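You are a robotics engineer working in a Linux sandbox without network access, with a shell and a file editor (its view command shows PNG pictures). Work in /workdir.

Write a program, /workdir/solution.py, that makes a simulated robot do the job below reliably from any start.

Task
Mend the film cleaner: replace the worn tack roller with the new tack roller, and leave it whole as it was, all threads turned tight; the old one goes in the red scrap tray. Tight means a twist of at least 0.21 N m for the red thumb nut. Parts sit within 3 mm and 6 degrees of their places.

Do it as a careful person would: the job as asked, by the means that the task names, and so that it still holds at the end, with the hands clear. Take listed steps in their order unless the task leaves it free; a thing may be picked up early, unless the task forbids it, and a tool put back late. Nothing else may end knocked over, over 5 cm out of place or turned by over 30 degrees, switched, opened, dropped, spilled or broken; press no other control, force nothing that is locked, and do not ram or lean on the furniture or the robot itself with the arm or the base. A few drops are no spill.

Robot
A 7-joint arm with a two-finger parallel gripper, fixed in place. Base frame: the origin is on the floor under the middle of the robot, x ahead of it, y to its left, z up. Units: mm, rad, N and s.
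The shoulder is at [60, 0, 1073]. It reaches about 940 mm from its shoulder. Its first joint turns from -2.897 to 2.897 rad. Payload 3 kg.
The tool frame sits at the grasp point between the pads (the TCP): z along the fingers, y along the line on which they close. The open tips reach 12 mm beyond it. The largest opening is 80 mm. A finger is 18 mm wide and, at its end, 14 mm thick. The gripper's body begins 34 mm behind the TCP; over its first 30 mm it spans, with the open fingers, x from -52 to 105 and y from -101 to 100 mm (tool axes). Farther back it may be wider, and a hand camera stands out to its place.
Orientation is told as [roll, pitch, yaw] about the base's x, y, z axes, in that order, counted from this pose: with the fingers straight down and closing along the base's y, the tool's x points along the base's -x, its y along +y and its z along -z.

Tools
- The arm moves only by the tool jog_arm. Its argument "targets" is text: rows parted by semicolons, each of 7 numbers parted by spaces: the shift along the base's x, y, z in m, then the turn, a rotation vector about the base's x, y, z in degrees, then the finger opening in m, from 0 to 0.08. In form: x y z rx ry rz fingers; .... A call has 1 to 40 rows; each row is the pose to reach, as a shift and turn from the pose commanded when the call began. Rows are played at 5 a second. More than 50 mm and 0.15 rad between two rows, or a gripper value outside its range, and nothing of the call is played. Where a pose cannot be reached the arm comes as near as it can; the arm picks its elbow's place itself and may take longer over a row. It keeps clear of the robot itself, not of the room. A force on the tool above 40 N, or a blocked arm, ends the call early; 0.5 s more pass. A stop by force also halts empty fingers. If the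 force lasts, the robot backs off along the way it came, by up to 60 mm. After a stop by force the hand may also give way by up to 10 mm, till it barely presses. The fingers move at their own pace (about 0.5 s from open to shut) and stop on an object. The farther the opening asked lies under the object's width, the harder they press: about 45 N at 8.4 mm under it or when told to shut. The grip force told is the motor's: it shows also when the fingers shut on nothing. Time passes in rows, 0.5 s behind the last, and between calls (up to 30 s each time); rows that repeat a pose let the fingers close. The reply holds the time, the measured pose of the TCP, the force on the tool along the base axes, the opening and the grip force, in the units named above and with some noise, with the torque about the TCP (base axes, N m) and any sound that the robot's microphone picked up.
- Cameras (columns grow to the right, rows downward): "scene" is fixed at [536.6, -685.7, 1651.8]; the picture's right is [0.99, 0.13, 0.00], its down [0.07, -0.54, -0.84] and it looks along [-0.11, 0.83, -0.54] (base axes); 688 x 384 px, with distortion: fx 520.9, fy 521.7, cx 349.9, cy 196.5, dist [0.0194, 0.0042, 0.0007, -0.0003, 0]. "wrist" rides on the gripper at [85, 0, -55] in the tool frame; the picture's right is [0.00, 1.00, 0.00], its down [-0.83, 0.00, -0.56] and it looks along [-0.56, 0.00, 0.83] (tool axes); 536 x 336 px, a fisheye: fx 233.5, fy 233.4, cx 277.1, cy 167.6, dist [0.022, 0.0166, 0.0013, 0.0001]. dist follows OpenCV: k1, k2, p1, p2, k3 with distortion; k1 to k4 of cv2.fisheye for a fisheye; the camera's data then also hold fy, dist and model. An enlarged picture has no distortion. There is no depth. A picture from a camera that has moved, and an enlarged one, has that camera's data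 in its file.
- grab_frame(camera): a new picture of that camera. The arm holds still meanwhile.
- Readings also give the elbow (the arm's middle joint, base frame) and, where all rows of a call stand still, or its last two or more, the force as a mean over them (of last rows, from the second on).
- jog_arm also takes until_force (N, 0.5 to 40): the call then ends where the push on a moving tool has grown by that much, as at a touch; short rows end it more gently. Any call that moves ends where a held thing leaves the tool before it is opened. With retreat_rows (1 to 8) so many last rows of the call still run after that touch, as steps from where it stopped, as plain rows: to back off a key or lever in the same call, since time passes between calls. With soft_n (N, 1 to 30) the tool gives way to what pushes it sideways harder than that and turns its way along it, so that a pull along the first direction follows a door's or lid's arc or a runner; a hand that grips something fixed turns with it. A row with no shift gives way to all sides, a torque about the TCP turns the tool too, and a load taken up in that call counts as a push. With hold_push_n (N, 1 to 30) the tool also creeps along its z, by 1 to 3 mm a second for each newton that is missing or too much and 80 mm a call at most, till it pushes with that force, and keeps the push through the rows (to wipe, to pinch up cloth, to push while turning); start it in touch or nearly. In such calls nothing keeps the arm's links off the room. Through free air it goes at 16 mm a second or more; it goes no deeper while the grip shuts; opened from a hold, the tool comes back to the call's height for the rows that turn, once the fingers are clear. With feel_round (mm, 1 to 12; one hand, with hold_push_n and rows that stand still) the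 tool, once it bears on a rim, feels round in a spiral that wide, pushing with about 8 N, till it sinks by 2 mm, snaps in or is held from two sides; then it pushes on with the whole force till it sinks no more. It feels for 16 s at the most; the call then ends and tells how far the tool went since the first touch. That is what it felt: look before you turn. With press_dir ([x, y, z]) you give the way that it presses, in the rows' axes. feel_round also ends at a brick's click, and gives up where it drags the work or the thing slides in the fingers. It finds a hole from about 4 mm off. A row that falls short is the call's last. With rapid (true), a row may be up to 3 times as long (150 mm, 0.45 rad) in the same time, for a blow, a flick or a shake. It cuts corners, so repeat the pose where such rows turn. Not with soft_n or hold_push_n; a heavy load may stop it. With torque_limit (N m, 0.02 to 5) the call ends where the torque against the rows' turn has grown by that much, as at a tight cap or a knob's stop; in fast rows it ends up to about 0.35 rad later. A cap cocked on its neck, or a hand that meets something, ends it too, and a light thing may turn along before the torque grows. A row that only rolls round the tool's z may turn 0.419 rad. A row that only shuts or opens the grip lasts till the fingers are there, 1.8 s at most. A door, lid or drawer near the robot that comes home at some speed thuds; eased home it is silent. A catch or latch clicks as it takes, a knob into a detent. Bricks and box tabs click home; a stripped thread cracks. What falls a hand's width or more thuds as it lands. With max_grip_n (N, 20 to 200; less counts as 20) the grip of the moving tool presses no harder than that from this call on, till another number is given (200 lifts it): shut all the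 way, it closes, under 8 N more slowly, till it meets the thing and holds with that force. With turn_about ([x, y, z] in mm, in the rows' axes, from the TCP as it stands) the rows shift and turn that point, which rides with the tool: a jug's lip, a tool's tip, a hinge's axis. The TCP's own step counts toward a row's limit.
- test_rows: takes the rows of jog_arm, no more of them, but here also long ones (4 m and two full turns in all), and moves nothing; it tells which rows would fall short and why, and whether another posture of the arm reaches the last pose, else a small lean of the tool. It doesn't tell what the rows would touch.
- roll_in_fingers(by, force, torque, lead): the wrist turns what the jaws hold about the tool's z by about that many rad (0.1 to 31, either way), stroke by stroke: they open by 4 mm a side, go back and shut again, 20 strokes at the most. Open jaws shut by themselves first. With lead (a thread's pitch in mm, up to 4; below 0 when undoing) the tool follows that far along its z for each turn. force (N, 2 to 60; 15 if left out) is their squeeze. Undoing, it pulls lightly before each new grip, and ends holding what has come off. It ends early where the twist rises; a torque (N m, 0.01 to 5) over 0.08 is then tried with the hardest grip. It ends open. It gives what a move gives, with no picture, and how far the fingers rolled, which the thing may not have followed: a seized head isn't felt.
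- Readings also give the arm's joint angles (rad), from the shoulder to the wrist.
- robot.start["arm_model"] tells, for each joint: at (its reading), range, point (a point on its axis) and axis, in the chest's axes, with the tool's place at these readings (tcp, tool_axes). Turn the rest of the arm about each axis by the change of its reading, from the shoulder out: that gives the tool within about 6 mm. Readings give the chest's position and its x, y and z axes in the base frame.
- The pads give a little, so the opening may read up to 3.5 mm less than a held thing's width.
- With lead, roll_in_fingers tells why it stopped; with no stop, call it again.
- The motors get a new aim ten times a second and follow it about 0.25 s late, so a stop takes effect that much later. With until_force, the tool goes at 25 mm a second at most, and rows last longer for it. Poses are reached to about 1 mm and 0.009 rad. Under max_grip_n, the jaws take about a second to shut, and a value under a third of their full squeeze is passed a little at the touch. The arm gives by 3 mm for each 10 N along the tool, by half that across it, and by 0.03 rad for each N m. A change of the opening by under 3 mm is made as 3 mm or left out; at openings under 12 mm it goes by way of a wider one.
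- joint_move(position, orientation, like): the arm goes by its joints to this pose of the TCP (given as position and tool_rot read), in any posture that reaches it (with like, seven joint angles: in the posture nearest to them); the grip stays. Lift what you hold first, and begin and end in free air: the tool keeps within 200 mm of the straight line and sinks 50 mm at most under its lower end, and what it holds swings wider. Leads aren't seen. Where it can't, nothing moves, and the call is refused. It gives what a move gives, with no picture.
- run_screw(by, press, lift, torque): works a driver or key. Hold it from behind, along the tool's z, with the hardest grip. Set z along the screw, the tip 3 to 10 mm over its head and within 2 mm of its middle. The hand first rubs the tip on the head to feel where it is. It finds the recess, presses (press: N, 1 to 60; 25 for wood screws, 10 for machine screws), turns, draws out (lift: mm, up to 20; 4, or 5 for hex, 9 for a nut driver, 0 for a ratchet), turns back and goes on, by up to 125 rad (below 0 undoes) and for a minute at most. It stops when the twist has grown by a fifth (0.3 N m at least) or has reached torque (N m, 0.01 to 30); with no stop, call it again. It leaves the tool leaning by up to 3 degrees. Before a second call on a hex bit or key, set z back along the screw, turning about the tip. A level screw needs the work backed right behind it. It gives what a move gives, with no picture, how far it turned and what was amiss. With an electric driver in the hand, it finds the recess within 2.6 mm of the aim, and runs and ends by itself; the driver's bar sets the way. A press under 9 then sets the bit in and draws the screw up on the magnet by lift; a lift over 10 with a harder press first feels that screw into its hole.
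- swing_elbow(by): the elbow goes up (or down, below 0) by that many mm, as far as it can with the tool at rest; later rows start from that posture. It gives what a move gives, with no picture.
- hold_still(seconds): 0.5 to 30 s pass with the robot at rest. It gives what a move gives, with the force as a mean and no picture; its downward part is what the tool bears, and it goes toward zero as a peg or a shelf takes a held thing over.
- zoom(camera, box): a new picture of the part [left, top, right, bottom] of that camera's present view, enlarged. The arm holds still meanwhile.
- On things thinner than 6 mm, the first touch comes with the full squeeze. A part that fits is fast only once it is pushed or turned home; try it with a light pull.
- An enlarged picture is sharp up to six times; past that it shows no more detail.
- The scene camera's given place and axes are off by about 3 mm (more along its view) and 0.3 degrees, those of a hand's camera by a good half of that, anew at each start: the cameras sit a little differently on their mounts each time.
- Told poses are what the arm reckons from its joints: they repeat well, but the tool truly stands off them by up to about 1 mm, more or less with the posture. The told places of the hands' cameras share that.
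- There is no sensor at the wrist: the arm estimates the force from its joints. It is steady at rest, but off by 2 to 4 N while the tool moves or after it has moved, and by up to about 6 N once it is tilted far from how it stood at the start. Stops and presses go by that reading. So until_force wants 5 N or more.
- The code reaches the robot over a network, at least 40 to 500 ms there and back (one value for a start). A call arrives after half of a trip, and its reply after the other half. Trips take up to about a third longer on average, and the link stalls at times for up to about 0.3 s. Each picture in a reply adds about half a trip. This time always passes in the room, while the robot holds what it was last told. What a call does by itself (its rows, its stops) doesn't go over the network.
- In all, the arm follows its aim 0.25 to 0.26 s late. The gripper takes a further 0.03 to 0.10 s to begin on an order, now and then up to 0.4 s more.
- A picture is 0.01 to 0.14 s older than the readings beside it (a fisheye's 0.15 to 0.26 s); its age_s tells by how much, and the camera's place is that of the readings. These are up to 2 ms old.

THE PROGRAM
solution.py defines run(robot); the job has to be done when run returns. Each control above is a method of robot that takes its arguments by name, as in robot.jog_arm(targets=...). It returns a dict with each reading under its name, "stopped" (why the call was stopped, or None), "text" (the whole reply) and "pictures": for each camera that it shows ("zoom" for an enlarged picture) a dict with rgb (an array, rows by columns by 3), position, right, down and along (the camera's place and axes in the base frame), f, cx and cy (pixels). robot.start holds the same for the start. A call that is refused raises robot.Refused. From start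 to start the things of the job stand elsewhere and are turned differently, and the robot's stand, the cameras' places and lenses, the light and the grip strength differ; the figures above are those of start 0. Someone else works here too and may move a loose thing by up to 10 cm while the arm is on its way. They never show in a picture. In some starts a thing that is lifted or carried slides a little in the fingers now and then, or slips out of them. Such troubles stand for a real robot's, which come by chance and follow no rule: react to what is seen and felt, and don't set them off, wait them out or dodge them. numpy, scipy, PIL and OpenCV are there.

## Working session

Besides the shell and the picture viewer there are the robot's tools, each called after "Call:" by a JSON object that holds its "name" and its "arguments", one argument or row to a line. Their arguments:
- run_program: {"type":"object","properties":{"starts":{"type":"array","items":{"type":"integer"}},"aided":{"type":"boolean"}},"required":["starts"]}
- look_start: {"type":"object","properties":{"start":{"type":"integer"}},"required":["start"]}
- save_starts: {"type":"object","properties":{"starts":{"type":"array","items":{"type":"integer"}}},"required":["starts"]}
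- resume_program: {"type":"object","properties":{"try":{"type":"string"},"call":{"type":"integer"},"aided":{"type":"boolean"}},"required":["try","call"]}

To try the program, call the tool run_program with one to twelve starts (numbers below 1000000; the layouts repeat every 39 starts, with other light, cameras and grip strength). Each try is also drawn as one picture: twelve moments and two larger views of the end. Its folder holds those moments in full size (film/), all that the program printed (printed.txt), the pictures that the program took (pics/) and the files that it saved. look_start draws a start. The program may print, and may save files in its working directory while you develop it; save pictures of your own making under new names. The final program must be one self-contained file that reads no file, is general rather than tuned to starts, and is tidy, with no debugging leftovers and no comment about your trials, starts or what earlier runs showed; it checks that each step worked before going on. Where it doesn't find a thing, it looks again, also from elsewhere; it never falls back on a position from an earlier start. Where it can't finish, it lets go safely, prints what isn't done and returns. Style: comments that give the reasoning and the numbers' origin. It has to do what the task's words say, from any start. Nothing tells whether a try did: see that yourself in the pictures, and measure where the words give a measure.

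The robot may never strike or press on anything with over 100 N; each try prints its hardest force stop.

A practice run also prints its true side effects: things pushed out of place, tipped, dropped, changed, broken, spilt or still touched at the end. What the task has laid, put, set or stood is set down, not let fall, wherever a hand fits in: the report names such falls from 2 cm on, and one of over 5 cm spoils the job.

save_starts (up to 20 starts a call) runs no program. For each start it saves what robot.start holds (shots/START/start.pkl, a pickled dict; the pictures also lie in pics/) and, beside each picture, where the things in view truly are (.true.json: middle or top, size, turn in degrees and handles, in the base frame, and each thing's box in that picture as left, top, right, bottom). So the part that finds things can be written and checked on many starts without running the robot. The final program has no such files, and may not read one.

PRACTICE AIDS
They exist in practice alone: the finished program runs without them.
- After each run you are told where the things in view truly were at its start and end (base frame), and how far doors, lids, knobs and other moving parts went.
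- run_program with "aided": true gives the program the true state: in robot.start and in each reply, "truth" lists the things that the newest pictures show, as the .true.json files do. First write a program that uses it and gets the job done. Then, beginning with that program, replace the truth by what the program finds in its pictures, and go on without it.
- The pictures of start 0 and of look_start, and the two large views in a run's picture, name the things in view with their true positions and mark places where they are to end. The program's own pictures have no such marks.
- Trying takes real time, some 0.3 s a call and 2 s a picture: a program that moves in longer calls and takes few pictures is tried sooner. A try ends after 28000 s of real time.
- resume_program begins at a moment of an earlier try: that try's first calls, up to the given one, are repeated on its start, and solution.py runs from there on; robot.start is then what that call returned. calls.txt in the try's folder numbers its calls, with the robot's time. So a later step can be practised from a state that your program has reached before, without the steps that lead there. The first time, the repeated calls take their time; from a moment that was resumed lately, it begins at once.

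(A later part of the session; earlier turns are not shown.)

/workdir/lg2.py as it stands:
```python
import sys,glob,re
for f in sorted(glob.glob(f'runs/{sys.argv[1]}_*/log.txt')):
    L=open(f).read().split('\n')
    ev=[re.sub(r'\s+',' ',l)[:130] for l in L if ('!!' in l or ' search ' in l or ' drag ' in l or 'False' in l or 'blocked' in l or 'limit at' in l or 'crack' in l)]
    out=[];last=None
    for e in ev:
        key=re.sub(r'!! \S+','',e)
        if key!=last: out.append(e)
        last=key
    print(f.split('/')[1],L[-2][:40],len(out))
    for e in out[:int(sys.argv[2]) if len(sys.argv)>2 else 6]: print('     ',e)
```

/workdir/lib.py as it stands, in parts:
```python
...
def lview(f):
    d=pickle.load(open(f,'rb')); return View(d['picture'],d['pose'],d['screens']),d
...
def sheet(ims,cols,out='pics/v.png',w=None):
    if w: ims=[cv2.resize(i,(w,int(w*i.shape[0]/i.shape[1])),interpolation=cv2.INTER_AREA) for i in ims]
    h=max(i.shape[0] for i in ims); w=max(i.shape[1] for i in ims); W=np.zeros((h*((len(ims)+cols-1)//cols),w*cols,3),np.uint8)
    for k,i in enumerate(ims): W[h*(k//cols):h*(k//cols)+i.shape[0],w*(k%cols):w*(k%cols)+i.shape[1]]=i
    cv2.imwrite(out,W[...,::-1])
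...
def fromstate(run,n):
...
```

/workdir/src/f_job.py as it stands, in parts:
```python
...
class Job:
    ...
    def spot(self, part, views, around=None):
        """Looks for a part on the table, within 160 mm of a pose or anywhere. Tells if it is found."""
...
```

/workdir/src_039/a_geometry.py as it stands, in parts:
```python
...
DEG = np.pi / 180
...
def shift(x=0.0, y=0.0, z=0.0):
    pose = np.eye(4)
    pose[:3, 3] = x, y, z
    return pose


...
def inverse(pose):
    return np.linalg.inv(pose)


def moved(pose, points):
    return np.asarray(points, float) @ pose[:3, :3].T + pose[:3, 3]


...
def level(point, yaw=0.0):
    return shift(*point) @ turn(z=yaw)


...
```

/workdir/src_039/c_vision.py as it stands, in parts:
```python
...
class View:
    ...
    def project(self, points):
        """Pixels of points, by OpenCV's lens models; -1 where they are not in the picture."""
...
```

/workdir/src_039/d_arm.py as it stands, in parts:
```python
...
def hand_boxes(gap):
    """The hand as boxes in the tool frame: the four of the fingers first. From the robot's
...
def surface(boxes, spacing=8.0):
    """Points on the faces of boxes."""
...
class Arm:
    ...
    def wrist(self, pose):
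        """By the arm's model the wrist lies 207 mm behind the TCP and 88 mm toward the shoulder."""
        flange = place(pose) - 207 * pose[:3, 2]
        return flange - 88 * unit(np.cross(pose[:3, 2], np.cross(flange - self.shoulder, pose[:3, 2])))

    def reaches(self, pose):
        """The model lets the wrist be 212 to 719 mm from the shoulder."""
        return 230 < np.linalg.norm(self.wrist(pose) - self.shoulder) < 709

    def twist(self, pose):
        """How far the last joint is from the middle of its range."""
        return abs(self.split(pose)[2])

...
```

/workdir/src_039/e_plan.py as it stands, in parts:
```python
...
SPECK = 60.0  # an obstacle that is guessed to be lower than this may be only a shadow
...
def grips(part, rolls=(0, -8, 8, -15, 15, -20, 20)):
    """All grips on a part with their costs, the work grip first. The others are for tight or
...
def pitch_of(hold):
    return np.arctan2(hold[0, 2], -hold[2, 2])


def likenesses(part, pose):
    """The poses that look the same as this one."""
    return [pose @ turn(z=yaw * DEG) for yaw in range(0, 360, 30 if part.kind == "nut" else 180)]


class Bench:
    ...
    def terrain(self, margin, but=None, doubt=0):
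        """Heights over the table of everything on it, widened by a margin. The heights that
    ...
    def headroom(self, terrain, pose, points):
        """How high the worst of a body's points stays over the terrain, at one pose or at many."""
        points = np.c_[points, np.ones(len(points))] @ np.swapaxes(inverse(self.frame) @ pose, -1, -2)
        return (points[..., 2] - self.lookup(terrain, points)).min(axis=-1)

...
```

Call:
{"name": "run_program", "arguments": {
  "starts": [411,412,413,414,415,416,417,418,419,420,421,422]
}}

```text
start 411: the program ran to its end; ended at 1393 s after 339 calls; force stops 0; side effects: none; picture: runs/040_start411/film.png
truly, at the start (base frame, mm): new tack roller middle [355.0, 685.0, 758.0], turned -67.0 degrees; white adhesive roll middle [541.0, 491.0, 837.0], turned -45.0 degrees; yellow bridge bar middle [541.0, 491.0, 862.0], turned -45.0 degrees; red thumb nut middle [462.0, 571.0, 877.0], turned -45.0 degrees; red thumb nut middle [620.0, 412.0, 877.0], turned -45.0 degrees; worn tack roller middle [541.0, 491.0, 801.0], turned -45.0 degrees; red scrap tray top [767.0, 308.0, 744.0], turned -45.0 degrees
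truly, at the end (base frame, mm): new tack roller middle [540.0, 491.0, 801.0], turned -45.0 degrees; white adhesive roll middle [541.0, 492.0, 837.0], turned -45.0 degrees; yellow bridge bar middle [541.0, 492.0, 862.0], turned -45.0 degrees; red thumb nut middle [462.0, 571.0, 877.0], turned -10.0 degrees; red thumb nut middle [620.0, 412.0, 877.0], turned 1.0 degrees; worn tack roller middle [768.0, 308.0, 762.0], turned -45.0 degrees; red scrap tray top [768.0, 308.0, 744.0], turned -45.0 degrees; leaflet middle [650.0, 702.0, 873.0], turned -45.0 degrees
Done: take off the left thumb nut.
Done: take off the right thumb nut.
Done: take off the bridge bar.
Done: take off the white adhesive roll.
Done: lay the worn tack roller in the tray.
Done: put in the new tack roller.
Done: put in the white adhesive roll.
Done: put in the bridge bar.
Done: tighten the left thumb nut.
Done: tighten the right thumb nut.

start 412: the program ran to its end; ended at 1509 s after 392 calls; force stops 0; side effects: none; picture: runs/040_start412/film.png
truly, at the start (base frame, mm): new tack roller middle [672.0, 444.0, 758.0], turned 42.0 degrees; white adhesive roll middle [580.0, 115.0, 837.0], turned -90.0 degrees; yellow bridge bar middle [580.0, 115.0, 862.0], turned -90.0 degrees; red thumb nut middle [580.0, 227.0, 877.0], turned -90.0 degrees; red thumb nut middle [580.0, 3.0, 877.0], turned -90.0 degrees; worn tack roller middle [580.0, 115.0, 801.0], turned -90.0 degrees; red scrap tray top [587.0, -83.0, 748.0], turned -179.0 degrees; red scrap tray middle [587.0, -84.0, 759.0], turned -179.0 degrees; test lever middle [584.0, -345.0, 759.0], turned -88.0 degrees; test lever middle [584.0, -395.0, 759.0], turned -92.0 degrees; five-key sample panel middle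 [435.0, -440.0, 747.0], turned -88.0 degrees; test lever middle [584.0, -445.0, 759.0], turned -88.0 degrees
truly, at the end (base frame, mm): new tack roller middle [580.0, 115.0, 801.0], turned 90.0 degrees; white adhesive roll middle [580.0, 115.0, 837.0], turned -90.0 degrees; yellow bridge bar middle [580.0, 115.0, 862.0], turned -90.0 degrees; red thumb nut middle [580.0, 227.0, 877.0], turned 73.0 degrees; red thumb nut middle [580.0, 3.0, 877.0], turned 96.0 degrees; worn tack roller middle [579.0, -78.0, 766.0], turned 1.0 degrees; red scrap tray top [587.0, -83.0, 748.0], turned -179.0 degrees; red scrap tray middle [587.0, -84.0, 759.0], turned -179.0 degrees
Done: take off the left thumb nut.
Done: take off the right thumb nut.
Done: take off the bridge bar.
Done: take off the white adhesive roll.
Done: lay the worn tack roller in the tray.
Done: put in the new tack roller.
Done: put in the white adhesive roll.
Done: put in the bridge bar.
Done: tighten the left thumb nut.
Done: tighten the right thumb nut.

start 413: the program ran to its end; ended at 1521 s after 396 calls; force stops 0; side effects: none; picture: runs/040_start413/film.png
truly, at the start (base frame, mm): new tack roller middle [766.0, 81.0, 758.0], turned -96.0 degrees; white adhesive roll middle [630.0, -85.0, 837.0], turned -90.0 degrees; yellow bridge bar middle [630.0, -85.0, 862.0], turned -90.0 degrees; red thumb nut middle [630.0, 27.0, 877.0], turned -90.0 degrees; red thumb nut middle [630.0, -197.0, 877.0], turned -90.0 degrees; worn tack roller middle [630.0, -85.0, 801.0], turned -90.0 degrees; red scrap tray top [660.0, -375.0, 744.0], turned -90.0 degrees
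truly, at the end (base frame, mm): new tack roller middle [630.0, -85.0, 801.0], turned -90.0 degrees; white adhesive roll middle [630.0, -84.0, 837.0], turned -90.0 degrees; yellow bridge bar middle [630.0, -86.0, 862.0], turned -90.0 degrees; red thumb nut middle [630.0, 27.0, 877.0], turned 151.0 degrees; red thumb nut middle [630.0, -197.0, 877.0], turned -21.0 degrees; worn tack roller middle [661.0, -376.0, 762.0], turned 90.0 degrees; red scrap tray top [660.0, -375.0, 744.0], turned -90.0 degrees
Trying again: the left thumb nut is not in the fingers.
Done: take off the left thumb nut.
Done: take off the right thumb nut.
Done: take off the bridge bar.
Done: take off the white adhesive roll.
Done: lay the worn tack roller in the tray.
Done: put in the new tack roller.
Trying again: the white adhesive roll is not in the fingers.
Done: put in the white adhesive roll.
Done: put in the bridge bar.
Done: tighten the left thumb nut.
Done: tighten the right thumb nut.

start 414: the program ran to its end; ended at 1417 s after 311 calls; force stops 0; side effects: none; picture: runs/040_start414/film.png
truly, at the start (base frame, mm): new tack roller middle [251.0, 768.0, 758.0], turned 54.0 degrees; white adhesive roll middle [506.0, 598.0, 837.0], turned -45.0 degrees; yellow bridge bar middle [506.0, 598.0, 862.0], turned -45.0 degrees; red thumb nut middle [426.0, 677.0, 877.0], turned -45.0 degrees; red thumb nut middle [585.0, 518.0, 877.0], turned -45.0 degrees; worn tack roller middle [506.0, 598.0, 801.0], turned -45.0 degrees; red scrap tray top [732.0, 414.0, 744.0], turned -45.0 degrees
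truly, at the end (base frame, mm): new tack roller middle [506.0, 597.0, 801.0], turned -45.0 degrees; white adhesive roll middle [505.0, 598.0, 837.0], turned -45.0 degrees; yellow bridge bar middle [505.0, 598.0, 862.0], turned -45.0 degrees; red thumb nut middle [426.0, 677.0, 877.0], turned -56.0 degrees; red thumb nut middle [585.0, 518.0, 877.0], turned -23.0 degrees; worn tack roller middle [727.0, 408.0, 762.0], turned -45.0 degrees; red scrap tray top [732.0, 414.0, 744.0], turned -45.0 degrees; leaflet middle [625.0, 807.0, 873.0], turned -49.0 degrees
Done: take off the left thumb nut.
Done: take off the right thumb nut.
Done: take off the bridge bar.
Done: take off the white adhesive roll.
Done: lay the worn tack roller in the tray.
Done: put in the new tack roller.
Done: put in the white adhesive roll.
Done: put in the bridge bar.
Done: tighten the left thumb nut.
Done: tighten the right thumb nut.

start 415: the program ran to its end; ended at 1357 s after 321 calls; force stops 0; side effects: none; picture: runs/040_start415/film.png
truly, at the start (base frame, mm): new tack roller middle [216.0, 621.0, 758.0], turned -139.0 degrees; white adhesive roll middle [470.0, 491.0, 837.0], turned -45.0 degrees; yellow bridge bar middle [470.0, 491.0, 862.0], turned -45.0 degrees; red thumb nut middle [391.0, 571.0, 877.0], turned -45.0 degrees; red thumb nut middle [549.0, 412.0, 877.0], turned -45.0 degrees; worn tack roller middle [470.0, 491.0, 801.0], turned -45.0 degrees; red scrap tray top [697.0, 308.0, 744.0], turned -45.0 degrees; five-key sample panel middle [760.0, -4.0, 747.0], turned -43.0 degrees
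truly, at the end (base frame, mm): new tack roller middle [470.0, 492.0, 801.0], turned -45.0 degrees; white adhesive roll middle [470.0, 492.0, 837.0], turned -45.0 degrees; yellow bridge bar middle [470.0, 492.0, 862.0], turned -45.0 degrees; red thumb nut middle [391.0, 571.0, 877.0], turned -47.0 degrees; red thumb nut middle [549.0, 412.0, 877.0], turned -21.0 degrees; worn tack roller middle [696.0, 307.0, 762.0], turned -45.0 degrees; red scrap tray top [696.0, 307.0, 744.0], turned -45.0 degrees
Done: take off the left thumb nut.
Done: take off the right thumb nut.
Done: take off the bridge bar.
Done: take off the white adhesive roll.
Done: lay the worn tack roller in the tray.
Done: put in the new tack roller.
Done: put in the white adhesive roll.
Done: put in the bridge bar.
Done: tighten the left thumb nut.
Done: tighten the right thumb nut.

start 416: the program ran to its end; ended at 1447 s after 366 calls; force stops 0; side effects: none; picture: runs/040_start416/film.png
truly, at the start (base frame, mm): new tack roller middle [484.0, 622.0, 758.0], turned 16.0 degrees; white adhesive roll middle [541.0, 279.0, 837.0], turned -45.0 degrees; yellow bridge bar middle [541.0, 279.0, 862.0], turned -45.0 degrees; red thumb nut middle [462.0, 359.0, 877.0], turned -45.0 degrees; red thumb nut middle [620.0, 200.0, 877.0], turned -45.0 degrees; worn tack roller middle [541.0, 279.0, 801.0], turned -45.0 degrees; red scrap tray top [767.0, 95.0, 744.0], turned -45.0 degrees
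truly, at the end (base frame, mm): new tack roller middle [540.0, 280.0, 801.0], turned -45.0 degrees; white adhesive roll middle [541.0, 280.0, 837.0], turned -45.0 degrees; yellow bridge bar middle [541.0, 280.0, 862.0], turned -45.0 degrees; red thumb nut middle [462.0, 359.0, 877.0], turned -20.0 degrees; red thumb nut middle [620.0, 200.0, 877.0], turned -174.0 degrees; worn tack roller middle [767.0, 94.0, 762.0], turned -52.0 degrees; red scrap tray top [767.0, 95.0, 744.0], turned -45.0 degrees
Done: take off the left thumb nut.
Done: take off the right thumb nut.
Done: take off the bridge bar.
Done: take off the white adhesive roll.
Done: lay the worn tack roller in the tray.
Done: put in the new tack roller.
Done: put in the white adhesive roll.
Done: put in the bridge bar.
Done: tighten the left thumb nut.
Done: tighten the right thumb nut.

start 417: the program ran to its end; ended at 1446 s after 380 calls; force stops 0; side effects: none; picture: runs/040_start417/film.png
truly, at the start (base frame, mm): new tack roller middle [362.0, 753.0, 758.0], turned 103.0 degrees; white adhesive roll middle [541.0, 562.0, 837.0], turned -45.0 degrees; yellow bridge bar middle [541.0, 562.0, 862.0], turned -45.0 degrees; red thumb nut middle [462.0, 641.0, 877.0], turned -45.0 degrees; red thumb nut middle [620.0, 483.0, 877.0], turned -45.0 degrees; worn tack roller middle [541.0, 562.0, 801.0], turned -45.0 degrees; red scrap tray top [684.0, 412.0, 747.0], turned -135.0 degrees
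truly, at the end (base frame, mm): new tack roller middle [541.0, 562.0, 801.0], turned 135.0 degrees; white adhesive roll middle [541.0, 563.0, 837.0], turned -45.0 degrees; yellow bridge bar middle [541.0, 563.0, 862.0], turned -45.0 degrees; red thumb nut middle [462.0, 641.0, 877.0], turned -9.0 degrees; red thumb nut middle [620.0, 483.0, 877.0], turned -3.0 degrees; worn tack roller middle [672.0, 424.0, 767.0], turned 53.0 degrees; red scrap tray top [684.0, 412.0, 747.0], turned -135.0 degrees; red scrap tray middle [684.0, 412.0, 759.0], turned -135.0 degrees
Done: take off the left thumb nut.
Done: take off the right thumb nut.
Done: take off the bridge bar.
Done: take off the white adhesive roll.
Done: lay the worn tack roller in the tray.
Done: put in the new tack roller.
Done: put in the white adhesive roll.
Done: put in the bridge bar.
Done: tighten the left thumb nut.
Done: tighten the right thumb nut.

start 418: the program ran to its end; ended at 1402 s after 328 calls; force stops 0; side effects: none; picture: runs/040_start418/film.png
truly, at the start (base frame, mm): new tack roller middle [201.0, 544.0, 758.0], turned -154.0 degrees; white adhesive roll middle [470.0, 421.0, 837.0], turned -45.0 degrees; yellow bridge bar middle [470.0, 421.0, 862.0], turned -45.0 degrees; red thumb nut middle [391.0, 500.0, 877.0], turned -45.0 degrees; red thumb nut middle [549.0, 342.0, 877.0], turned -45.0 degrees; worn tack roller middle [470.0, 421.0, 801.0], turned -45.0 degrees; red scrap tray top [697.0, 237.0, 744.0], turned -45.0 degrees
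truly, at the end (base frame, mm): new tack roller middle [470.0, 421.0, 801.0], turned 135.0 degrees; white adhesive roll middle [470.0, 421.0, 837.0], turned -45.0 degrees; yellow bridge bar middle [470.0, 422.0, 862.0], turned -45.0 degrees; red thumb nut middle [391.0, 500.0, 877.0], turned 140.0 degrees; red thumb nut middle [549.0, 342.0, 877.0], turned -32.0 degrees; worn tack roller middle [689.0, 228.0, 762.0], turned -45.0 degrees; red scrap tray top [696.0, 236.0, 744.0], turned -45.0 degrees
Done: take off the left thumb nut.
Done: take off the right thumb nut.
Done: take off the bridge bar.
Done: take off the white adhesive roll.
Done: lay the worn tack roller in the tray.
Done: put in the new tack roller.
Done: put in the white adhesive roll.
Done: put in the bridge bar.
Done: tighten the left thumb nut.
Done: tighten the right thumb nut.

start 419: the program ran to its end; ended at 346 s after 82 calls; force stops 0; side effects: none; picture: runs/040_start419/film.png
truly, at the start (base frame, mm): new tack roller middle [389.0, 716.0, 758.0], turned 53.0 degrees; white adhesive roll middle [576.0, 456.0, 837.0], turned -45.0 degrees; yellow bridge bar middle [576.0, 456.0, 862.0], turned -45.0 degrees; red thumb nut middle [497.0, 535.0, 877.0], turned -45.0 degrees; red thumb nut middle [655.0, 377.0, 877.0], turned -45.0 degrees; worn tack roller middle [576.0, 456.0, 801.0], turned -45.0 degrees; red scrap tray top [803.0, 272.0, 744.0], turned -45.0 degrees
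truly, at the end (base frame, mm): new tack roller middle [389.0, 716.0, 758.0], turned 53.0 degrees; white adhesive roll middle [576.0, 456.0, 837.0], turned -45.0 degrees; yellow bridge bar middle [576.0, 456.0, 862.0], turned -45.0 degrees; red thumb nut middle [425.0, 525.0, 749.0], turned 137.0 degrees; red thumb nut middle [655.0, 377.0, 877.0], turned -45.0 degrees; worn tack roller middle [576.0, 456.0, 801.0], turned -45.0 degrees; red scrap tray top [803.0, 272.0, 744.0], turned -45.0 degrees
Trying again: the left thumb nut is not in the fingers.
Trying again: the hand has no room at the left thumb nut.
Trying again: the hand has no room at the left thumb nut.
Trying again: the hand has no room at the left thumb nut.
Trying again: the hand has no room at the left thumb nut.
Trying again: the hand has no room at the left thumb nut.
Trying again: the hand has no room at the left thumb nut.
Trying again: the hand has no room at the left thumb nut.
Stopped: the left thumb nut could not be brought to its place. Not done: take off the left thumb nut; take off the right thumb nut; take off the bridge bar; take off the white adhesive roll; lay the worn tack roller in the tray; put in the new tack roller; put in the white adhesive roll; put in the bridge bar; tighten the left thumb nut; tighten the right thumb nut.

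start 420: the program ran to its end; ended at 1439 s after 355 calls; force stops 0; side effects: none; picture: runs/040_start420/film.png
truly, at the start (base frame, mm): new tack roller middle [254.0, 645.0, 758.0], turned 72.0 degrees; white adhesive roll middle [506.0, 456.0, 837.0], turned -45.0 degrees; yellow bridge bar middle [506.0, 456.0, 862.0], turned -45.0 degrees; red thumb nut middle [426.0, 535.0, 877.0], turned -45.0 degrees; red thumb nut middle [585.0, 377.0, 877.0], turned -45.0 degrees; worn tack roller middle [506.0, 456.0, 801.0], turned -45.0 degrees; red scrap tray top [732.0, 272.0, 744.0], turned -45.0 degrees
truly, at the end (base frame, mm): new tack roller middle [506.0, 457.0, 801.0], turned 135.0 degrees; white adhesive roll middle [506.0, 457.0, 837.0], turned -45.0 degrees; yellow bridge bar middle [506.0, 457.0, 862.0], turned -45.0 degrees; red thumb nut middle [426.0, 535.0, 877.0], turned 111.0 degrees; red thumb nut middle [585.0, 377.0, 877.0], turned 4.0 degrees; worn tack roller middle [732.0, 272.0, 762.0], turned -52.0 degrees; red scrap tray top [732.0, 272.0, 744.0], turned -45.0 degrees
Trying again: the left thumb nut is not in the fingers.
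Done: take off the left thumb nut.
Done: take off the right thumb nut.
Done: take off the bridge bar.
Done: take off the white adhesive roll.
Done: lay the worn tack roller in the tray.
Done: put in the new tack roller.
Done: put in the white adhesive roll.
Done: put in the bridge bar.
Done: tighten the left thumb nut.
Done: tighten the right thumb nut.

start 421: the program ran to its end; ended at 1432 s after 338 calls; force stops 0; side effects: none; picture: runs/040_start421/film.png
truly, at the start (base frame, mm): new tack roller middle [478.0, 575.0, 758.0], turned -145.0 degrees; white adhesive roll middle [647.0, 456.0, 837.0], turned -45.0 degrees; yellow bridge bar middle [647.0, 456.0, 862.0], turned -45.0 degrees; red thumb nut middle [568.0, 535.0, 877.0], turned -45.0 degrees; red thumb nut middle [726.0, 377.0, 877.0], turned -45.0 degrees; worn tack roller middle [647.0, 456.0, 801.0], turned -45.0 degrees; red scrap tray top [873.0, 272.0, 744.0], turned -45.0 degrees
truly, at the end (base frame, mm): new tack roller middle [646.0, 456.0, 801.0], turned 135.0 degrees; white adhesive roll middle [647.0, 456.0, 837.0], turned -45.0 degrees; yellow bridge bar middle [647.0, 457.0, 862.0], turned -45.0 degrees; red thumb nut middle [568.0, 535.0, 877.0], turned -3.0 degrees; red thumb nut middle [726.0, 377.0, 877.0], turned 4.0 degrees; worn tack roller middle [872.0, 291.0, 762.0], turned -45.0 degrees; red scrap tray top [870.0, 268.0, 744.0], turned -45.0 degrees
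Done: take off the left thumb nut.
Done: take off the right thumb nut.
Done: take off the bridge bar.
Done: take off the white adhesive roll.
Done: lay the worn tack roller in the tray.
Done: put in the new tack roller.
Done: put in the white adhesive roll.
Done: put in the bridge bar.
Done: tighten the left thumb nut.
Done: tighten the right thumb nut.

start 422: the program ran to its end; ended at 1357 s after 336 calls; force stops 0; side effects: none; picture: runs/040_start422/film.png
truly, at the start (base frame, mm): new tack roller middle [194.0, 687.0, 758.0], turned 56.0 degrees; white adhesive roll middle [435.0, 527.0, 837.0], turned -45.0 degrees; yellow bridge bar middle [435.0, 527.0, 862.0], turned -45.0 degrees; red thumb nut middle [356.0, 606.0, 877.0], turned -45.0 degrees; red thumb nut middle [514.0, 448.0, 877.0], turned -45.0 degrees; worn tack roller middle [435.0, 527.0, 801.0], turned -45.0 degrees; red scrap tray top [661.0, 343.0, 744.0], turned -45.0 degrees; five-key sample panel middle [725.0, 32.0, 747.0], turned -43.0 degrees
truly, at the end (base frame, mm): new tack roller middle [435.0, 527.0, 801.0], turned 135.0 degrees; white adhesive roll middle [435.0, 527.0, 837.0], turned -45.0 degrees; yellow bridge bar middle [435.0, 527.0, 862.0], turned -45.0 degrees; red thumb nut middle [356.0, 606.0, 877.0], turned -52.0 degrees; red thumb nut middle [514.0, 448.0, 877.0], turned -18.0 degrees; worn tack roller middle [662.0, 342.0, 762.0], turned 135.0 degrees; red scrap tray top [662.0, 343.0, 744.0], turned -45.0 degrees; leaflet middle [644.0, 641.0, 873.0], turned -43.0 degrees
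Done: take off the left thumb nut.
Done: take off the right thumb nut.
Done: take off the bridge bar.
Done: take off the white adhesive roll.
Done: lay the worn tack roller in the tray.
Done: put in the new tack roller.
Done: put in the white adhesive roll.
Done: put in the bridge bar.
Done: tighten the left thumb nut.
Done: tighten the right thumb nut.
```

```bash
cd /workdir && python lg2.py 040 5 && sed -n 1,60p runs/040_start419/log.txt | cut -c1-200
```

```text
040_start411  1392.6 #339 end; real 1007 cpu 23 0
040_start412  1508.6 #392 end; real 1144 cpu 26 0
040_start413  1520.9 #396 end; real 1106 cpu 26 2
       269.6 #49 !! park the left thumb nut is not in the fingers
       887.0 #250 !! line_up the white adhesive roll is not in the fingers
040_start414  1417.0 #311 end; real 1029 cpu 22 0
040_start415  1356.9 #321 end; real 1015 cpu 19 0
040_start416  1446.5 #366 end; real 1070 cpu 25 0
040_start417  1445.6 #380 end; real 1060 cpu 29 0
040_start418  1401.6 #328 end; real 1038 cpu 20 0
040_start419   346.1 #82 end; real 303 cpu 32 15
       277.5 #48 !! park the left thumb nut is not in the fingers
       286.0 #55 drag left thumb nut
       286.0 #55 !! plan_drag the hand has no room at the left thumb nut
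       294.2 #59 drag left thumb nut
       294.2 #59 !! plan_drag the hand has no room at the left thumb nut
040_start420  1438.7 #355 end; real 1029 cpu 20 1
       285.4 #50 !! park the left thumb nut is not in the fingers
040_start421  1431.6 #338 end; real 1077 cpu 26 0
040_start422  1356.6 #336 end; real 1004 cpu 22 0
   59.8 #37 measure_machine [575.99 456.33 739.91] -44.96101800615972 (0.94, 0.97) [ 1.2   2.05 -0.24] 
   59.8 #37 spot scrap tray True (291.1 28.9 15.5|r0.2 p0.2 y0.2) (0.97, 0.97) n 8 
   59.8 #37 spot new tack roller True (-315.3 51.7 18.0|r0.0 p0.0 y97.7) (0.88, 0.93) n 1 
   59.8 #37 ===== left thumb nut
   59.8 #37 unscrew left thumb nut
   59.8 #37  route 3 180 (-112.0 0.0 182.5|r0.0 p0.0 y-39.2)
   69.7 #39  settle (-111.9 -0.3 182.8|r0.1 p0.0 y-39.5) want (-112.0 0.0 182.5|r0.0 p0.0 y-39.2) j3 0.218
   74.5 #41  > roll_in_fingers {'by': -31, 'force': 20, 'lead': -1.25}  [] [-0.4, 0.8, -1.5] 44.5 -15.551 z 885.1 j3,7 [0.822, -3.382]  149.1
  149.1 #42  > roll_in_fingers {'by': -31, 'force': 20, 'lead': -1.25}  [] [0.3, 1.2, -1.4] 44.5 -15.708 z 888.2 j3,7 [0.836, -3.377]  221.5
  221.5 #43  > roll_in_fingers {'by': -31, 'force': 20, 'lead': -1.25} it has come off its thread and is still held [] [-0.3, 0.5, -0.9] 28.6 -9.425 z 896.0 j3,7 [0.85, -3.386]  265.7
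  267.1 #44  close_on left thumb nut 28.6 36.8 (-112.5 0.1 156.0|r-0.1 p0.0 y131.9)
  271.7 #47  inspect (-112.7 0.6 166.2|r-0.1 p-0.0 y132.0) (0.97, 0.98) n 1 hold [-0.1  0.   5.1] tool (-112.7 0.5 171.3|r-0.1 p0.0 y132.0) 
  271.7 #47 park left thumb nut
  271.7 #47  route 3 180 (-225.1 -105.0 38.6|r-0.0 p0.0 y-0.0)
  271.7 #48  > jog_arm {} stopped in row 24: the held thing left the tool ['heard: thud'] [0.1, 1.1, -1.7] 0.0  z 919.3 j3,7 [0.606, -1.131]  277.5
  277.5 #48  !! park the left thumb nut is not in the fingers
  277.5 #48 get_clear
  279.1 #49 recover left thumb nut
  279.1 #49  route 3 175 (-220.6 -101.0 175.0|r0.0 p-20.0 y4.9)
  282.1 #52  spot left thumb nut True (-156.1 -57.2 8.5|r0.0 p0.0 y-135.4) (0.92, 0.96) n 1 
  282.1 #52 pick left thumb nut (-85.1 -729.9 -733.9|r0.0 p0.0 y45.0)
  282.1 #52  plan_pick None
  282.1 #52  route 3 175 (-156.1 -57.2 175.0|r0.0 p-20.0 y4.8)
  286.0 #55  spot left thumb nut True (-156.2 -57.8 8.5|r0.0 p0.0 y-134.0) (0.98, 0.99) n 1 
  286.0 #55  plan_pick None
  286.0 #55  drag left thumb nut
  286.0 #55    !! plan_drag the hand has no room at the left thumb nut
  286.0 #55   !! drag the hand has no room at the left thumb nut
  286.0 #55  !! pick the hand has no room at the left thumb nut
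  286.0 #55 get_clear
  291.1 #56 pick left thumb nut (-85.1 -729.9 -733.9|r0.0 p0.0 y45.0)
  291.1 #56  plan_pick None
  291.1 #56  route 3 175 (-156.2 -57.8 175.0|r0.0 p-20.0 y5.0)
  294.2 #59  spot left thumb nut True (-156.4 -57.6 8.5|r0.0 p0.0 y-131.3) (0.97, 0.99) n 1 
  294.2 #59  plan_pick None
  294.2 #59  drag left thumb nut
  294.2 #59    !! plan_drag the hand has no room at the left thumb nut
  294.2 #59   !! drag the hand has no room at the left thumb nut
  294.2 #59  !! pick the hand has no room at the left thumb nut
  294.2 #59 get_clear
  299.2 #60 pick left thumb nut (-85.1 -729.9 -733.9|r0.0 p0.0 y45.0)
  299.2 #60  plan_pick None
  299.2 #60  route 3 175 (-156.4 -57.6 175.0|r0.0 p-20.0 y4.9)
  302.2 #63  spot left thumb nut True (-156.6 -57.7 8.5|r0.0 p0.0 y-132.6) (0.97, 0.99) n 1 
  302.2 #63  plan_pick None
  302.2 #63  drag left thumb nut
  302.2 #63    !! plan_drag the hand has no room at the left thumb nut
  302.2 #63   !! drag the hand has no room at the left thumb nut
  302.2 #63  !! pick the hand has no room at the left thumb nut
  302.2 #63 get_clear
  307.1 #64 pick left thumb nut (-85.1 -729.9 -733.9|r0.0 p0.0 y45.0)
  307.1 #64  plan_pick None
  307.1 #64  route 3 175 (-156.6 -57.7 175.0|r0.0 p-20.0 y4.9)
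  310.2 #67  spot left thumb nut True (-156.6 -57.7 8.5|r0.0 p0.0 y-136.6) (0.95, 0.98) n 1 
  310.2 #67  plan_pick None
  310.2 #67  drag left thumb nut
  310.2 #67    !! plan_drag the hand has no room at the left thumb nut
  310.2 #67   !! drag the hand has no room at the left thumb nut
  310.2 #67  !! pick the hand has no room at the left thumb nut
  310.2 #67 get_clear
```

View /workdir/runs/040_start419/film.png

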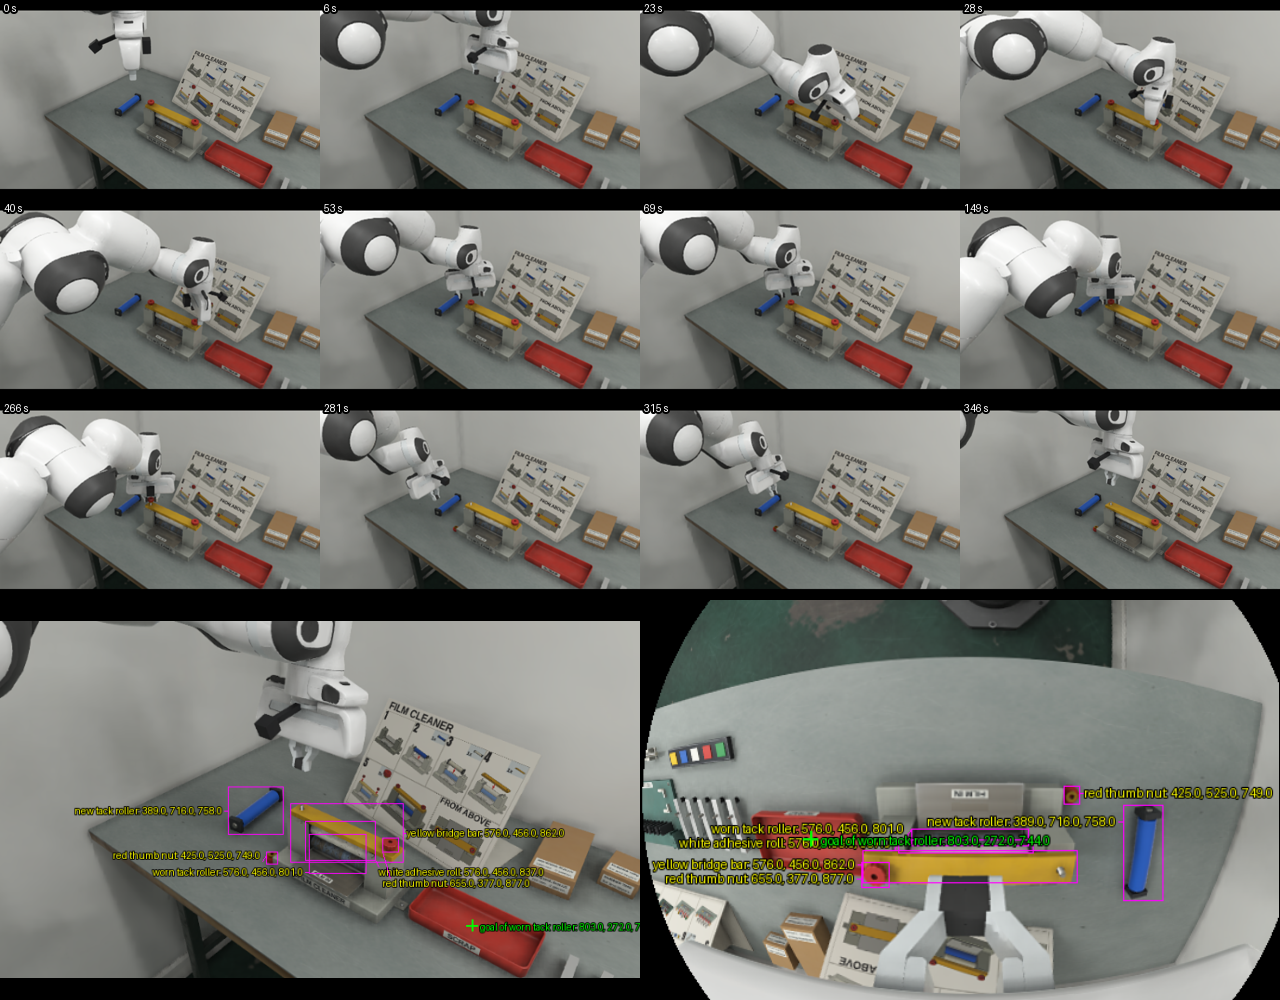

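```bash
cd /workdir && ls runs/040_start419 | tr '\n' ' ' && python - <<'E'
from lib import *
ims=[]
for n in (52,55,59):
    v,d=lview(f'runs/040_start419/v{n:04d}.pkl')
    q=v.project(moved(d['frame'],np.array([[-156,-57,8.5]])))[0].astype(int)
    im=v.picture['rgb'][max(q[1]-60,0):q[1]+60,q[0]-80:q[0]+80]
    ims.append(cv2.resize(im,None,fx=3,fy=3,interpolation=cv2.INTER_CUBIC))
sheet(ims,3)
E
grep -n "nut" runs/040_start413/log.txt | sed -n 4,14p | cut -c1-170; grep -n "nut" runs/040_start420/log.txt | sed -n 4,14p | cut -c1-170
```

```text
calls.txt film film.png log.txt pics printed.txt solution.py state0037.pkl v0004.pkl v0007.pkl v0010.pkl v0013.pkl v0016.pkl v0019.pkl v0022.pkl v0025.pkl v0028.pkl v0031.pkl v0034.pkl v0037.pkl v0047.pkl v0052.pkl v0055.pkl v0059.pkl v0063.pkl v0067.pkl v0071.pkl v0075.pkl v0079.pkl 13:  263.0 #48 park left thumb nut
16:  269.6 #49  !! park the left thumb nut is not in the fingers
18:  271.6 #50 recover left thumb nut
20:  275.2 #53  spot left thumb nut True (-226.0 -65.6 8.5|r0.0 p0.0 y88.0) (1.0, 1.0) n 3 
21:  275.2 #53 pick left thumb nut (-84.3 -629.9 -733.8|r0.0 p0.0 y90.1)
24:  279.4 #56  spot left thumb nut True (-225.9 -65.4 8.5|r0.0 p0.0 y90.6) (1.0, 1.0) n 3 
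28:  292.9 #62  close_on left thumb nut 29.1 40.5 (-225.9 -65.7 14.8|r-0.4 p0.2 y-31.0)
29:  295.0 #63 park left thumb nut
35:  313.6 #73  spot left thumb nut True (-239.8 -74.1 8.5|r0.0 p0.0 y88.2) (1.0, 1.0) n 3 
36:  313.6 #73 ===== right thumb nut
37:  313.6 #73 unscrew right thumb nut
13:  279.6 #49 park left thumb nut
16:  285.4 #50  !! park the left thumb nut is not in the fingers
18:  287.0 #51 recover left thumb nut
21:  291.6 #55  spot left thumb nut True (-106.8 -128.6 8.5|r0.0 p0.0 y47.5) (1.0, 1.0) n 3 
22:  291.6 #55 pick left thumb nut (-35.0 -680.0 -733.3|r0.0 p0.0 y45.0)
26:  301.0 #59  spot left thumb nut True (-106.0 -128.8 8.5|r0.0 p0.0 y42.3) (1.0, 1.0) n 3 
30:  313.2 #65  close_on left thumb nut 28.5 39.2 (-106.4 -129.3 14.7|r0.1 p0.0 y-78.1)
31:  315.2 #66 park left thumb nut
38:  336.7 #77  spot left thumb nut True (-106.0 -164.4 8.5|r0.0 p0.0 y44.5) (1.0, 1.0) n 3 
39:  336.7 #77 ===== right thumb nut
40:  336.7 #77 unscrew right thumb nut
```

View /workdir/pics/v.png

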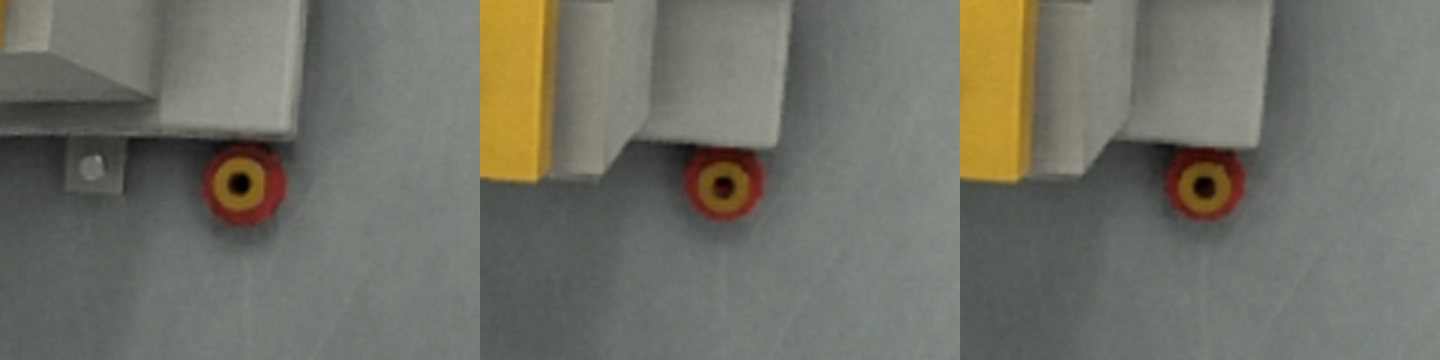

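```bash
cd /workdir && cat > n1.py <<'E'
from lib import *
j=fromstate('runs/040_start419',37); b=j.bench; a=j.arm; nut=j.nuts[0]; nut.seat=None
v,d=lview('runs/040_start419/v0055.pkl'); a.pose=d['tool']
nut.pose=j.frame@level((-156,-57,8.5)); print(j.spot(nut,[v],nut.pose), inverse(j.frame)@nut.pose)
print('clutter near',b.clutter[np.linalg.norm(b.grid-(-156,-57),axis=-1)<120].max())
terr=b.terrain(3,nut,SPECK); wide=b.terrain(30,nut,SPECK)
for c,h in grips(nut)[1:7]:
    print('pitch',round(pitch_of(h)/DEG), 'cost',round(c))
    for p in likenesses(nut,nut.pose):
        t=p@h; m=inverse(j.frame)@t
        if a.reaches(t) and a.twist(t)<150*DEG:
            hr=[round(b.headroom(terr,t,surface([bx]))) for bx in hand_boxes(39)]
            if min(hr)>-25: print('   x',m[:3,0],'z',m[:3,2],hr,round(b.headroom(wide,shift(*a.wrist(t)),[(0,0,0)])))
E
python n1.py
```

```text
True [[  -0.69   -0.73    0.   -156.23]
 [  -0.73    0.69    0.    -57.76]
 [  -0.     -0.     -1.      8.5 ]
 [   0.      0.      0.      1.  ]]
clutter near 60.0
pitch -135 cost 155
   x [0.49 0.51 0.71] z [ 0.49  0.51 -0.71] [-24, 2, 5, 15, 26, 12, -21, 109, 61] 158
   x [ 0.69 -0.16  0.71] z [ 0.69 -0.16 -0.71] [2, -16, 15, 8, 26, 12, 80, 109, 41] 198
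   x [0.16 0.69 0.71] z [ 0.16  0.69 -0.71] [-24, 2, -11, 15, 26, 12, 80, 109, 61] 126
pitch -135 cost 155
   x [0.49 0.51 0.71] z [ 0.49  0.51 -0.71] [-24, 2, 5, 15, 26, 12, -21, 109, 61] 158
   x [ 0.69 -0.16  0.71] z [ 0.69 -0.16 -0.71] [2, -16, 15, 8, 26, 12, 80, 109, 41] 198
   x [0.16 0.69 0.71] z [ 0.16  0.69 -0.71] [-24, 2, -11, 15, 26, 12, 80, 109, 61] 126
pitch -150 cost 170
   x [ 0.84 -0.2   0.5 ] z [ 0.49 -0.12 -0.87] [2, -15, 19, 10, 26, 30, 72, 99, 89] 220
pitch -150 cost 170
   x [ 0.84 -0.2   0.5 ] z [ 0.49 -0.12 -0.87] [2, -15, 19, 10, 26, 30, 72, 99, 89] 220
pitch 152 cost 172
   x [-0.2  -0.86 -0.47] z [ 0.11  0.46 -0.88] [2, -24, 19, -7, 5, 45, 9, 50, 93] 165
   x [-0.61 -0.64 -0.47] z [ 0.32  0.34 -0.88] [2, -22, 19, 0, 30, 48, 9, 50, 93] 185
   x [-0.85 -0.25 -0.47] z [ 0.45  0.13 -0.88] [2, -16, 19, 19, 37, 52, 9, 50, 90] 205
pitch 152 cost 172
   x [-0.2  -0.86 -0.47] z [ 0.11  0.46 -0.88] [2, -24, 19, -7, 5, 45, 9, 50, 93] 165
   x [-0.61 -0.64 -0.47] z [ 0.32  0.34 -0.88] [2, -22, 19, 0, 30, 48, 9, 50, 93] 185
   x [-0.85 -0.25 -0.47] z [ 0.45  0.13 -0.88] [2, -16, 19, 19, 37, 52, 9, 50, 90] 205
```

```bash
cd /workdir && for f in runs/0[2-4]*_*/log.txt; do grep -A8 "left the tool" $f | grep -E "left the tool|spot|seated|in_tray" | head -2 | sed -E 's/ +/ /g; s/> jog_arm \{[^}]*\} stopped in//; s/the held thing left the tool//; s/j3,7.*//' | cut -c1-120 | tr '\n' '|' | sed "s#^#$(echo $f | cut -d/ -f2) #"; grep -q "left the tool" $f && echo; done | grep -v '^$'; ls runs | wc -l
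```

```text
021_start7  707.2 #151  row 16: ; the commanded pose is now ['heard: thud'] [0.9, 0.6, 1.0] 0.0 z 940.0 j3 0.663|
022_start7  501.9 #70  row 14:  [] [0.4, -0.6, 1.3] 0.0 z 787.2 | 515.0 #74 spot right thumb nut True (181.4 -132.5 8.4|r0.0 p0.0 y-0.5) 1.0 ['T(-225 -74 9 y176 t0)', 'T(182 -132 9 y205|
023_start22  916.0 #288  row 5:  [] [-0.3, 0.2, -0.4] 0.0 z 869.3 | 924.6 #293 spot bridge bar True (-209.7 -179.1 5.4|r0.0 p0.0 y-0.2) 1.0 ['T(-210 -179 6 y0 t0)']|
023_start27  295.6 #50  row 38:  [] [-0.5, 3.3, -0.2] 0.0 z 789.3 | 316.0 #54 spot left thumb nut True (-94.1 -166.0 8.4|r0.0 p0.0 y-178.3) 1.0 ['T(-94 -166 9 y22 t0)', 'T(112 0 137 y0 t0|
023_start31  518.6 #71  row 33:  [] [-1.6, -2.1, 1.5] 0.0 z 783.2 | 537.2 #75 spot right thumb nut True (201.8 -121.5 8.3|r0.0 p0.0 y-176.8) 1.0 ['T(-103 -165 10 y26 t0)', 'T(202 -122 10 |
023_start47  516.7 #73  row 31:  ['heard: thud'] [-0.6, 1.8, 2.0] 0.0 z 822.8 | 533.1 #77 spot right thumb nut True (109.7 -151.2 8.3|r0.0 p0.0 y-176.8) 1.0 ['T(-256 -1 10 y35 t0)', 'T(109 -151 10 y7|
023_start7  505.2 #67  row 32:  ['heard: thud'] [-0.3, -1.6, -0.1] 0.0 z 841.0 | 520.7 #71 spot right thumb nut True (206.9 -120.4 8.6|r0.0 p0.0 y179.9) 0.99 ['T(-222 -59 9 y34 t0)', 'T(207 -121 9 y-9|
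026_start26  560.6 #112  row 17:  [] [0.4, 1.8, -0.6] 0.0 z 870.6 | 574.6 #116 seated white adhesive roll True (0.5 -0.1 97.4|r0.0 p-0.1 y-0.0) (1.0, 1.0) ['T(1 -1 96 y-0 t0)']|
026_start31  992.7 #279  row 5:  [] [-0.8, -0.3, 0.0] 0.0 z 863.8 | 1001.3 #283 spot white adhesive roll True (301.7 -107.3 18.3|r0.0 p0.0 y-4.2) (1.0, 1.0) n 12 ['T(302 -107 19 y-4 t0)']|
026_start37  971.0 #316  row 8:  ['heard: thud'] [0.7, 0.4, 0.2] 0.0 z 916.1 | 977.7 #320 spot bridge bar True (362.6 -60.7 5.5|r0.0 p0.0 y-89.9) (1.0, 0.82) n 2 ['T(362 -60 6 y-90 t0)']|
029_start120  541.5 #91  row 19:  ['heard: thud'] [-0.8, -1.3, -0.3] 0.0 z 820.5 | 555.4 #96 spot bridge bar True (-119.3 -179.0 5.6|r0.0 p0.0 y-1.0) (1.0, 1.0) n 1 |
029_start132  266.4 #47  row 22:  ['heard: thud'] [-1.9, 0.2, 0.1] 0.0 z 919.5 | 277.6 #52 spot left thumb nut True (-108.6 -127.2 8.3|r0.0 p0.0 y46.3) (1.0, 1.0) n 3 |
029_start141  525.5 #81  row 16:  [] [0.3, -1.1, 1.0] 0.0 z 899.8 | 537.2 #85 seated bridge bar True (-0.3 0.3 121.9|r0.0 p0.0 y0.0) (0.94, 0.94) |
030_start126  549.5 #82  row 15:  [] [0.6, 2.7, 0.4] 0.0 z 896.9 | 562.2 #86 seated bridge bar True (0.1 -0.5 122.2|r-0.0 p0.1 y-0.0) (0.94, 0.94) ['T(-0 -0 122 y0 t0)']|
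030_start132  266.6 #47  row 35:  ['heard: thud'] [-0.6, 0.5, 0.2] 0.0 z 816.2 | 282.9 #51 spot left thumb nut True (-104.1 -163.8 8.4|r0.0 p0.0 y42.7) (1.0, 1.0) n 3 ['T(-105 -165 8 y69 t0)', 'T(111 |
030_start138  680.0 #154  row 13:  ['heard: thud'] [-0.3, -2.8, 1.7] 0.0 z 923.9 | 687.8 #158 spot new tack roller False False (0.05, 0.05) n 31 ['T(-212 46 19 y-69 t0)']|
030_start150  819.7 #233  row 5:  [] [-0.5, -1.6, -2.0] 0.0 z 859.4 | 827.7 #237 spot white adhesive roll True (301.5 -123.2 18.1|r0.0 p0.0 y-0.6) (0.98, 0.99) n 2 ['T(301 -124 18 y-1 t0)']|
031_start204  545.1 #84  row 19:  [] [-0.1, 1.3, 0.3] 0.0 z 781.8 | 562.0 #89 spot bridge bar True (0.6 -179.2 5.6|r0.0 p0.0 y1.5) (0.98, 0.99) n 6 ['T(0 -179 6 y1 t0)']|
031_start206  507.4 #70  row 29:  ['heard: thud'] [-0.9, -1.0, 1.3] 0.0 z 840.6 | 521.6 #74 spot right thumb nut True (150.0 -151.2 8.3|r0.0 p0.0 y42.9) (1.0, 1.0) n 3 ['T(-105 -165 9 y35 t0)', 'T(149 |
031_start212  695.7 #161  row 9:  ['heard: thud'] [0.4, -0.1, -1.5] 0.0 z 924.3 | 702.5 #165 spot new tack roller True (-231.9 115.5 17.7|r0.0 p0.0 y16.2) (0.82, 0.91) n 2 ['T(-231 115 18 y16 t0)']|
032_start206  541.2 #86  row 3:  [] [0.5, 0.8, 0.1] 0.0 z 921.2 | 550.0 #90 seated bridge bar True (-0.6 -0.1 122.0|r-0.0 p-0.1 y0.1) (0.94, 0.94) ['T(-0 -0 122 y0 t0)']|
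032_start212  549.1 #93  row 14:  ['heard: thud'] [0.8, -1.6, 1.6] 0.0 z 916.5 | 558.6 #98 spot bridge bar True (-118.3 -178.5 6.0|r0.0 p0.0 y-0.2) (0.98, 0.8) n 2 ['T(-118 -179 6 y-0 t0)']|
033_start301  253.8 #47  row 38:  [] [0.2, 0.3, -2.4] 0.0 z 778.0 | 274.0 #52 spot left thumb nut True (-164.3 -147.5 8.5|r0.0 p0.0 y43.2) (1.0, 1.0) n 3 |
033_start303  766.7 #174  row 19:  ['heard: thud'] [1.6, 0.2, 1.1] 0.0 z 921.3 | 776.0 #178 spot new tack roller True (-290.4 -176.5 18.0|r0.0 p0.0 y-12.4) (0.0, 0.12) n 51 |
039_start407  570.9 #115  row 22:  ['heard: thud'] [0.0, -1.0, 0.9] 0.0 z 863.6 | 582.5 #119 spot white adhesive roll True (285.7 -121.7 18.0|r0.0 p0.0 y3.0) (0.86, 0.92) n 1 |
039_start409  531.6 #88  row 17:  ['heard: thud'] [0.4, -0.1, 0.9] 0.0 z 861.4 | 542.7 #92 spot bridge bar True (88.6 -193.4 6.0|r0.0 p0.0 y0.4) (1.0, 1.0) n 1 |
040_start413  263.0 #49  row 25:  ['heard: thud'] [-2.1, 2.1, 0.5] 0.0 z 919.6 | 275.2 #53 spot left thumb nut True (-226.0 -65.6 8.5|r0.0 p0.0 y88.0) (1.0, 1.0) n 3 |
040_start419  271.7 #48  row 24:  ['heard: thud'] [0.1, 1.1, -1.7] 0.0 z 919.3 | 282.1 #52 spot left thumb nut True (-156.1 -57.2 8.5|r0.0 p0.0 y-135.4) (0.92, 0.96) n 1 |
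040_start420  279.6 #50  row 22:  ['heard: thud'] [1.5, -0.9, 1.6] 0.0 z 920.4 | 291.6 #55 spot left thumb nut True (-106.8 -128.6 8.5|r0.0 p0.0 y47.5) (1.0, 1.0) n 3 |
158
```

```bash
cd /workdir && python - <<'E'
from lib import *
ims=[]
for n in (4,28,34,79):
    v,d=lview(f'runs/040_start419/v{n:04d}.pkl')
    im=cv2.resize(v.picture['rgb'],None,fx=1.4,fy=1.4,interpolation=cv2.INTER_CUBIC)
    ims.append(im)
sheet(ims,2)
E
```

```text
(no output)
```

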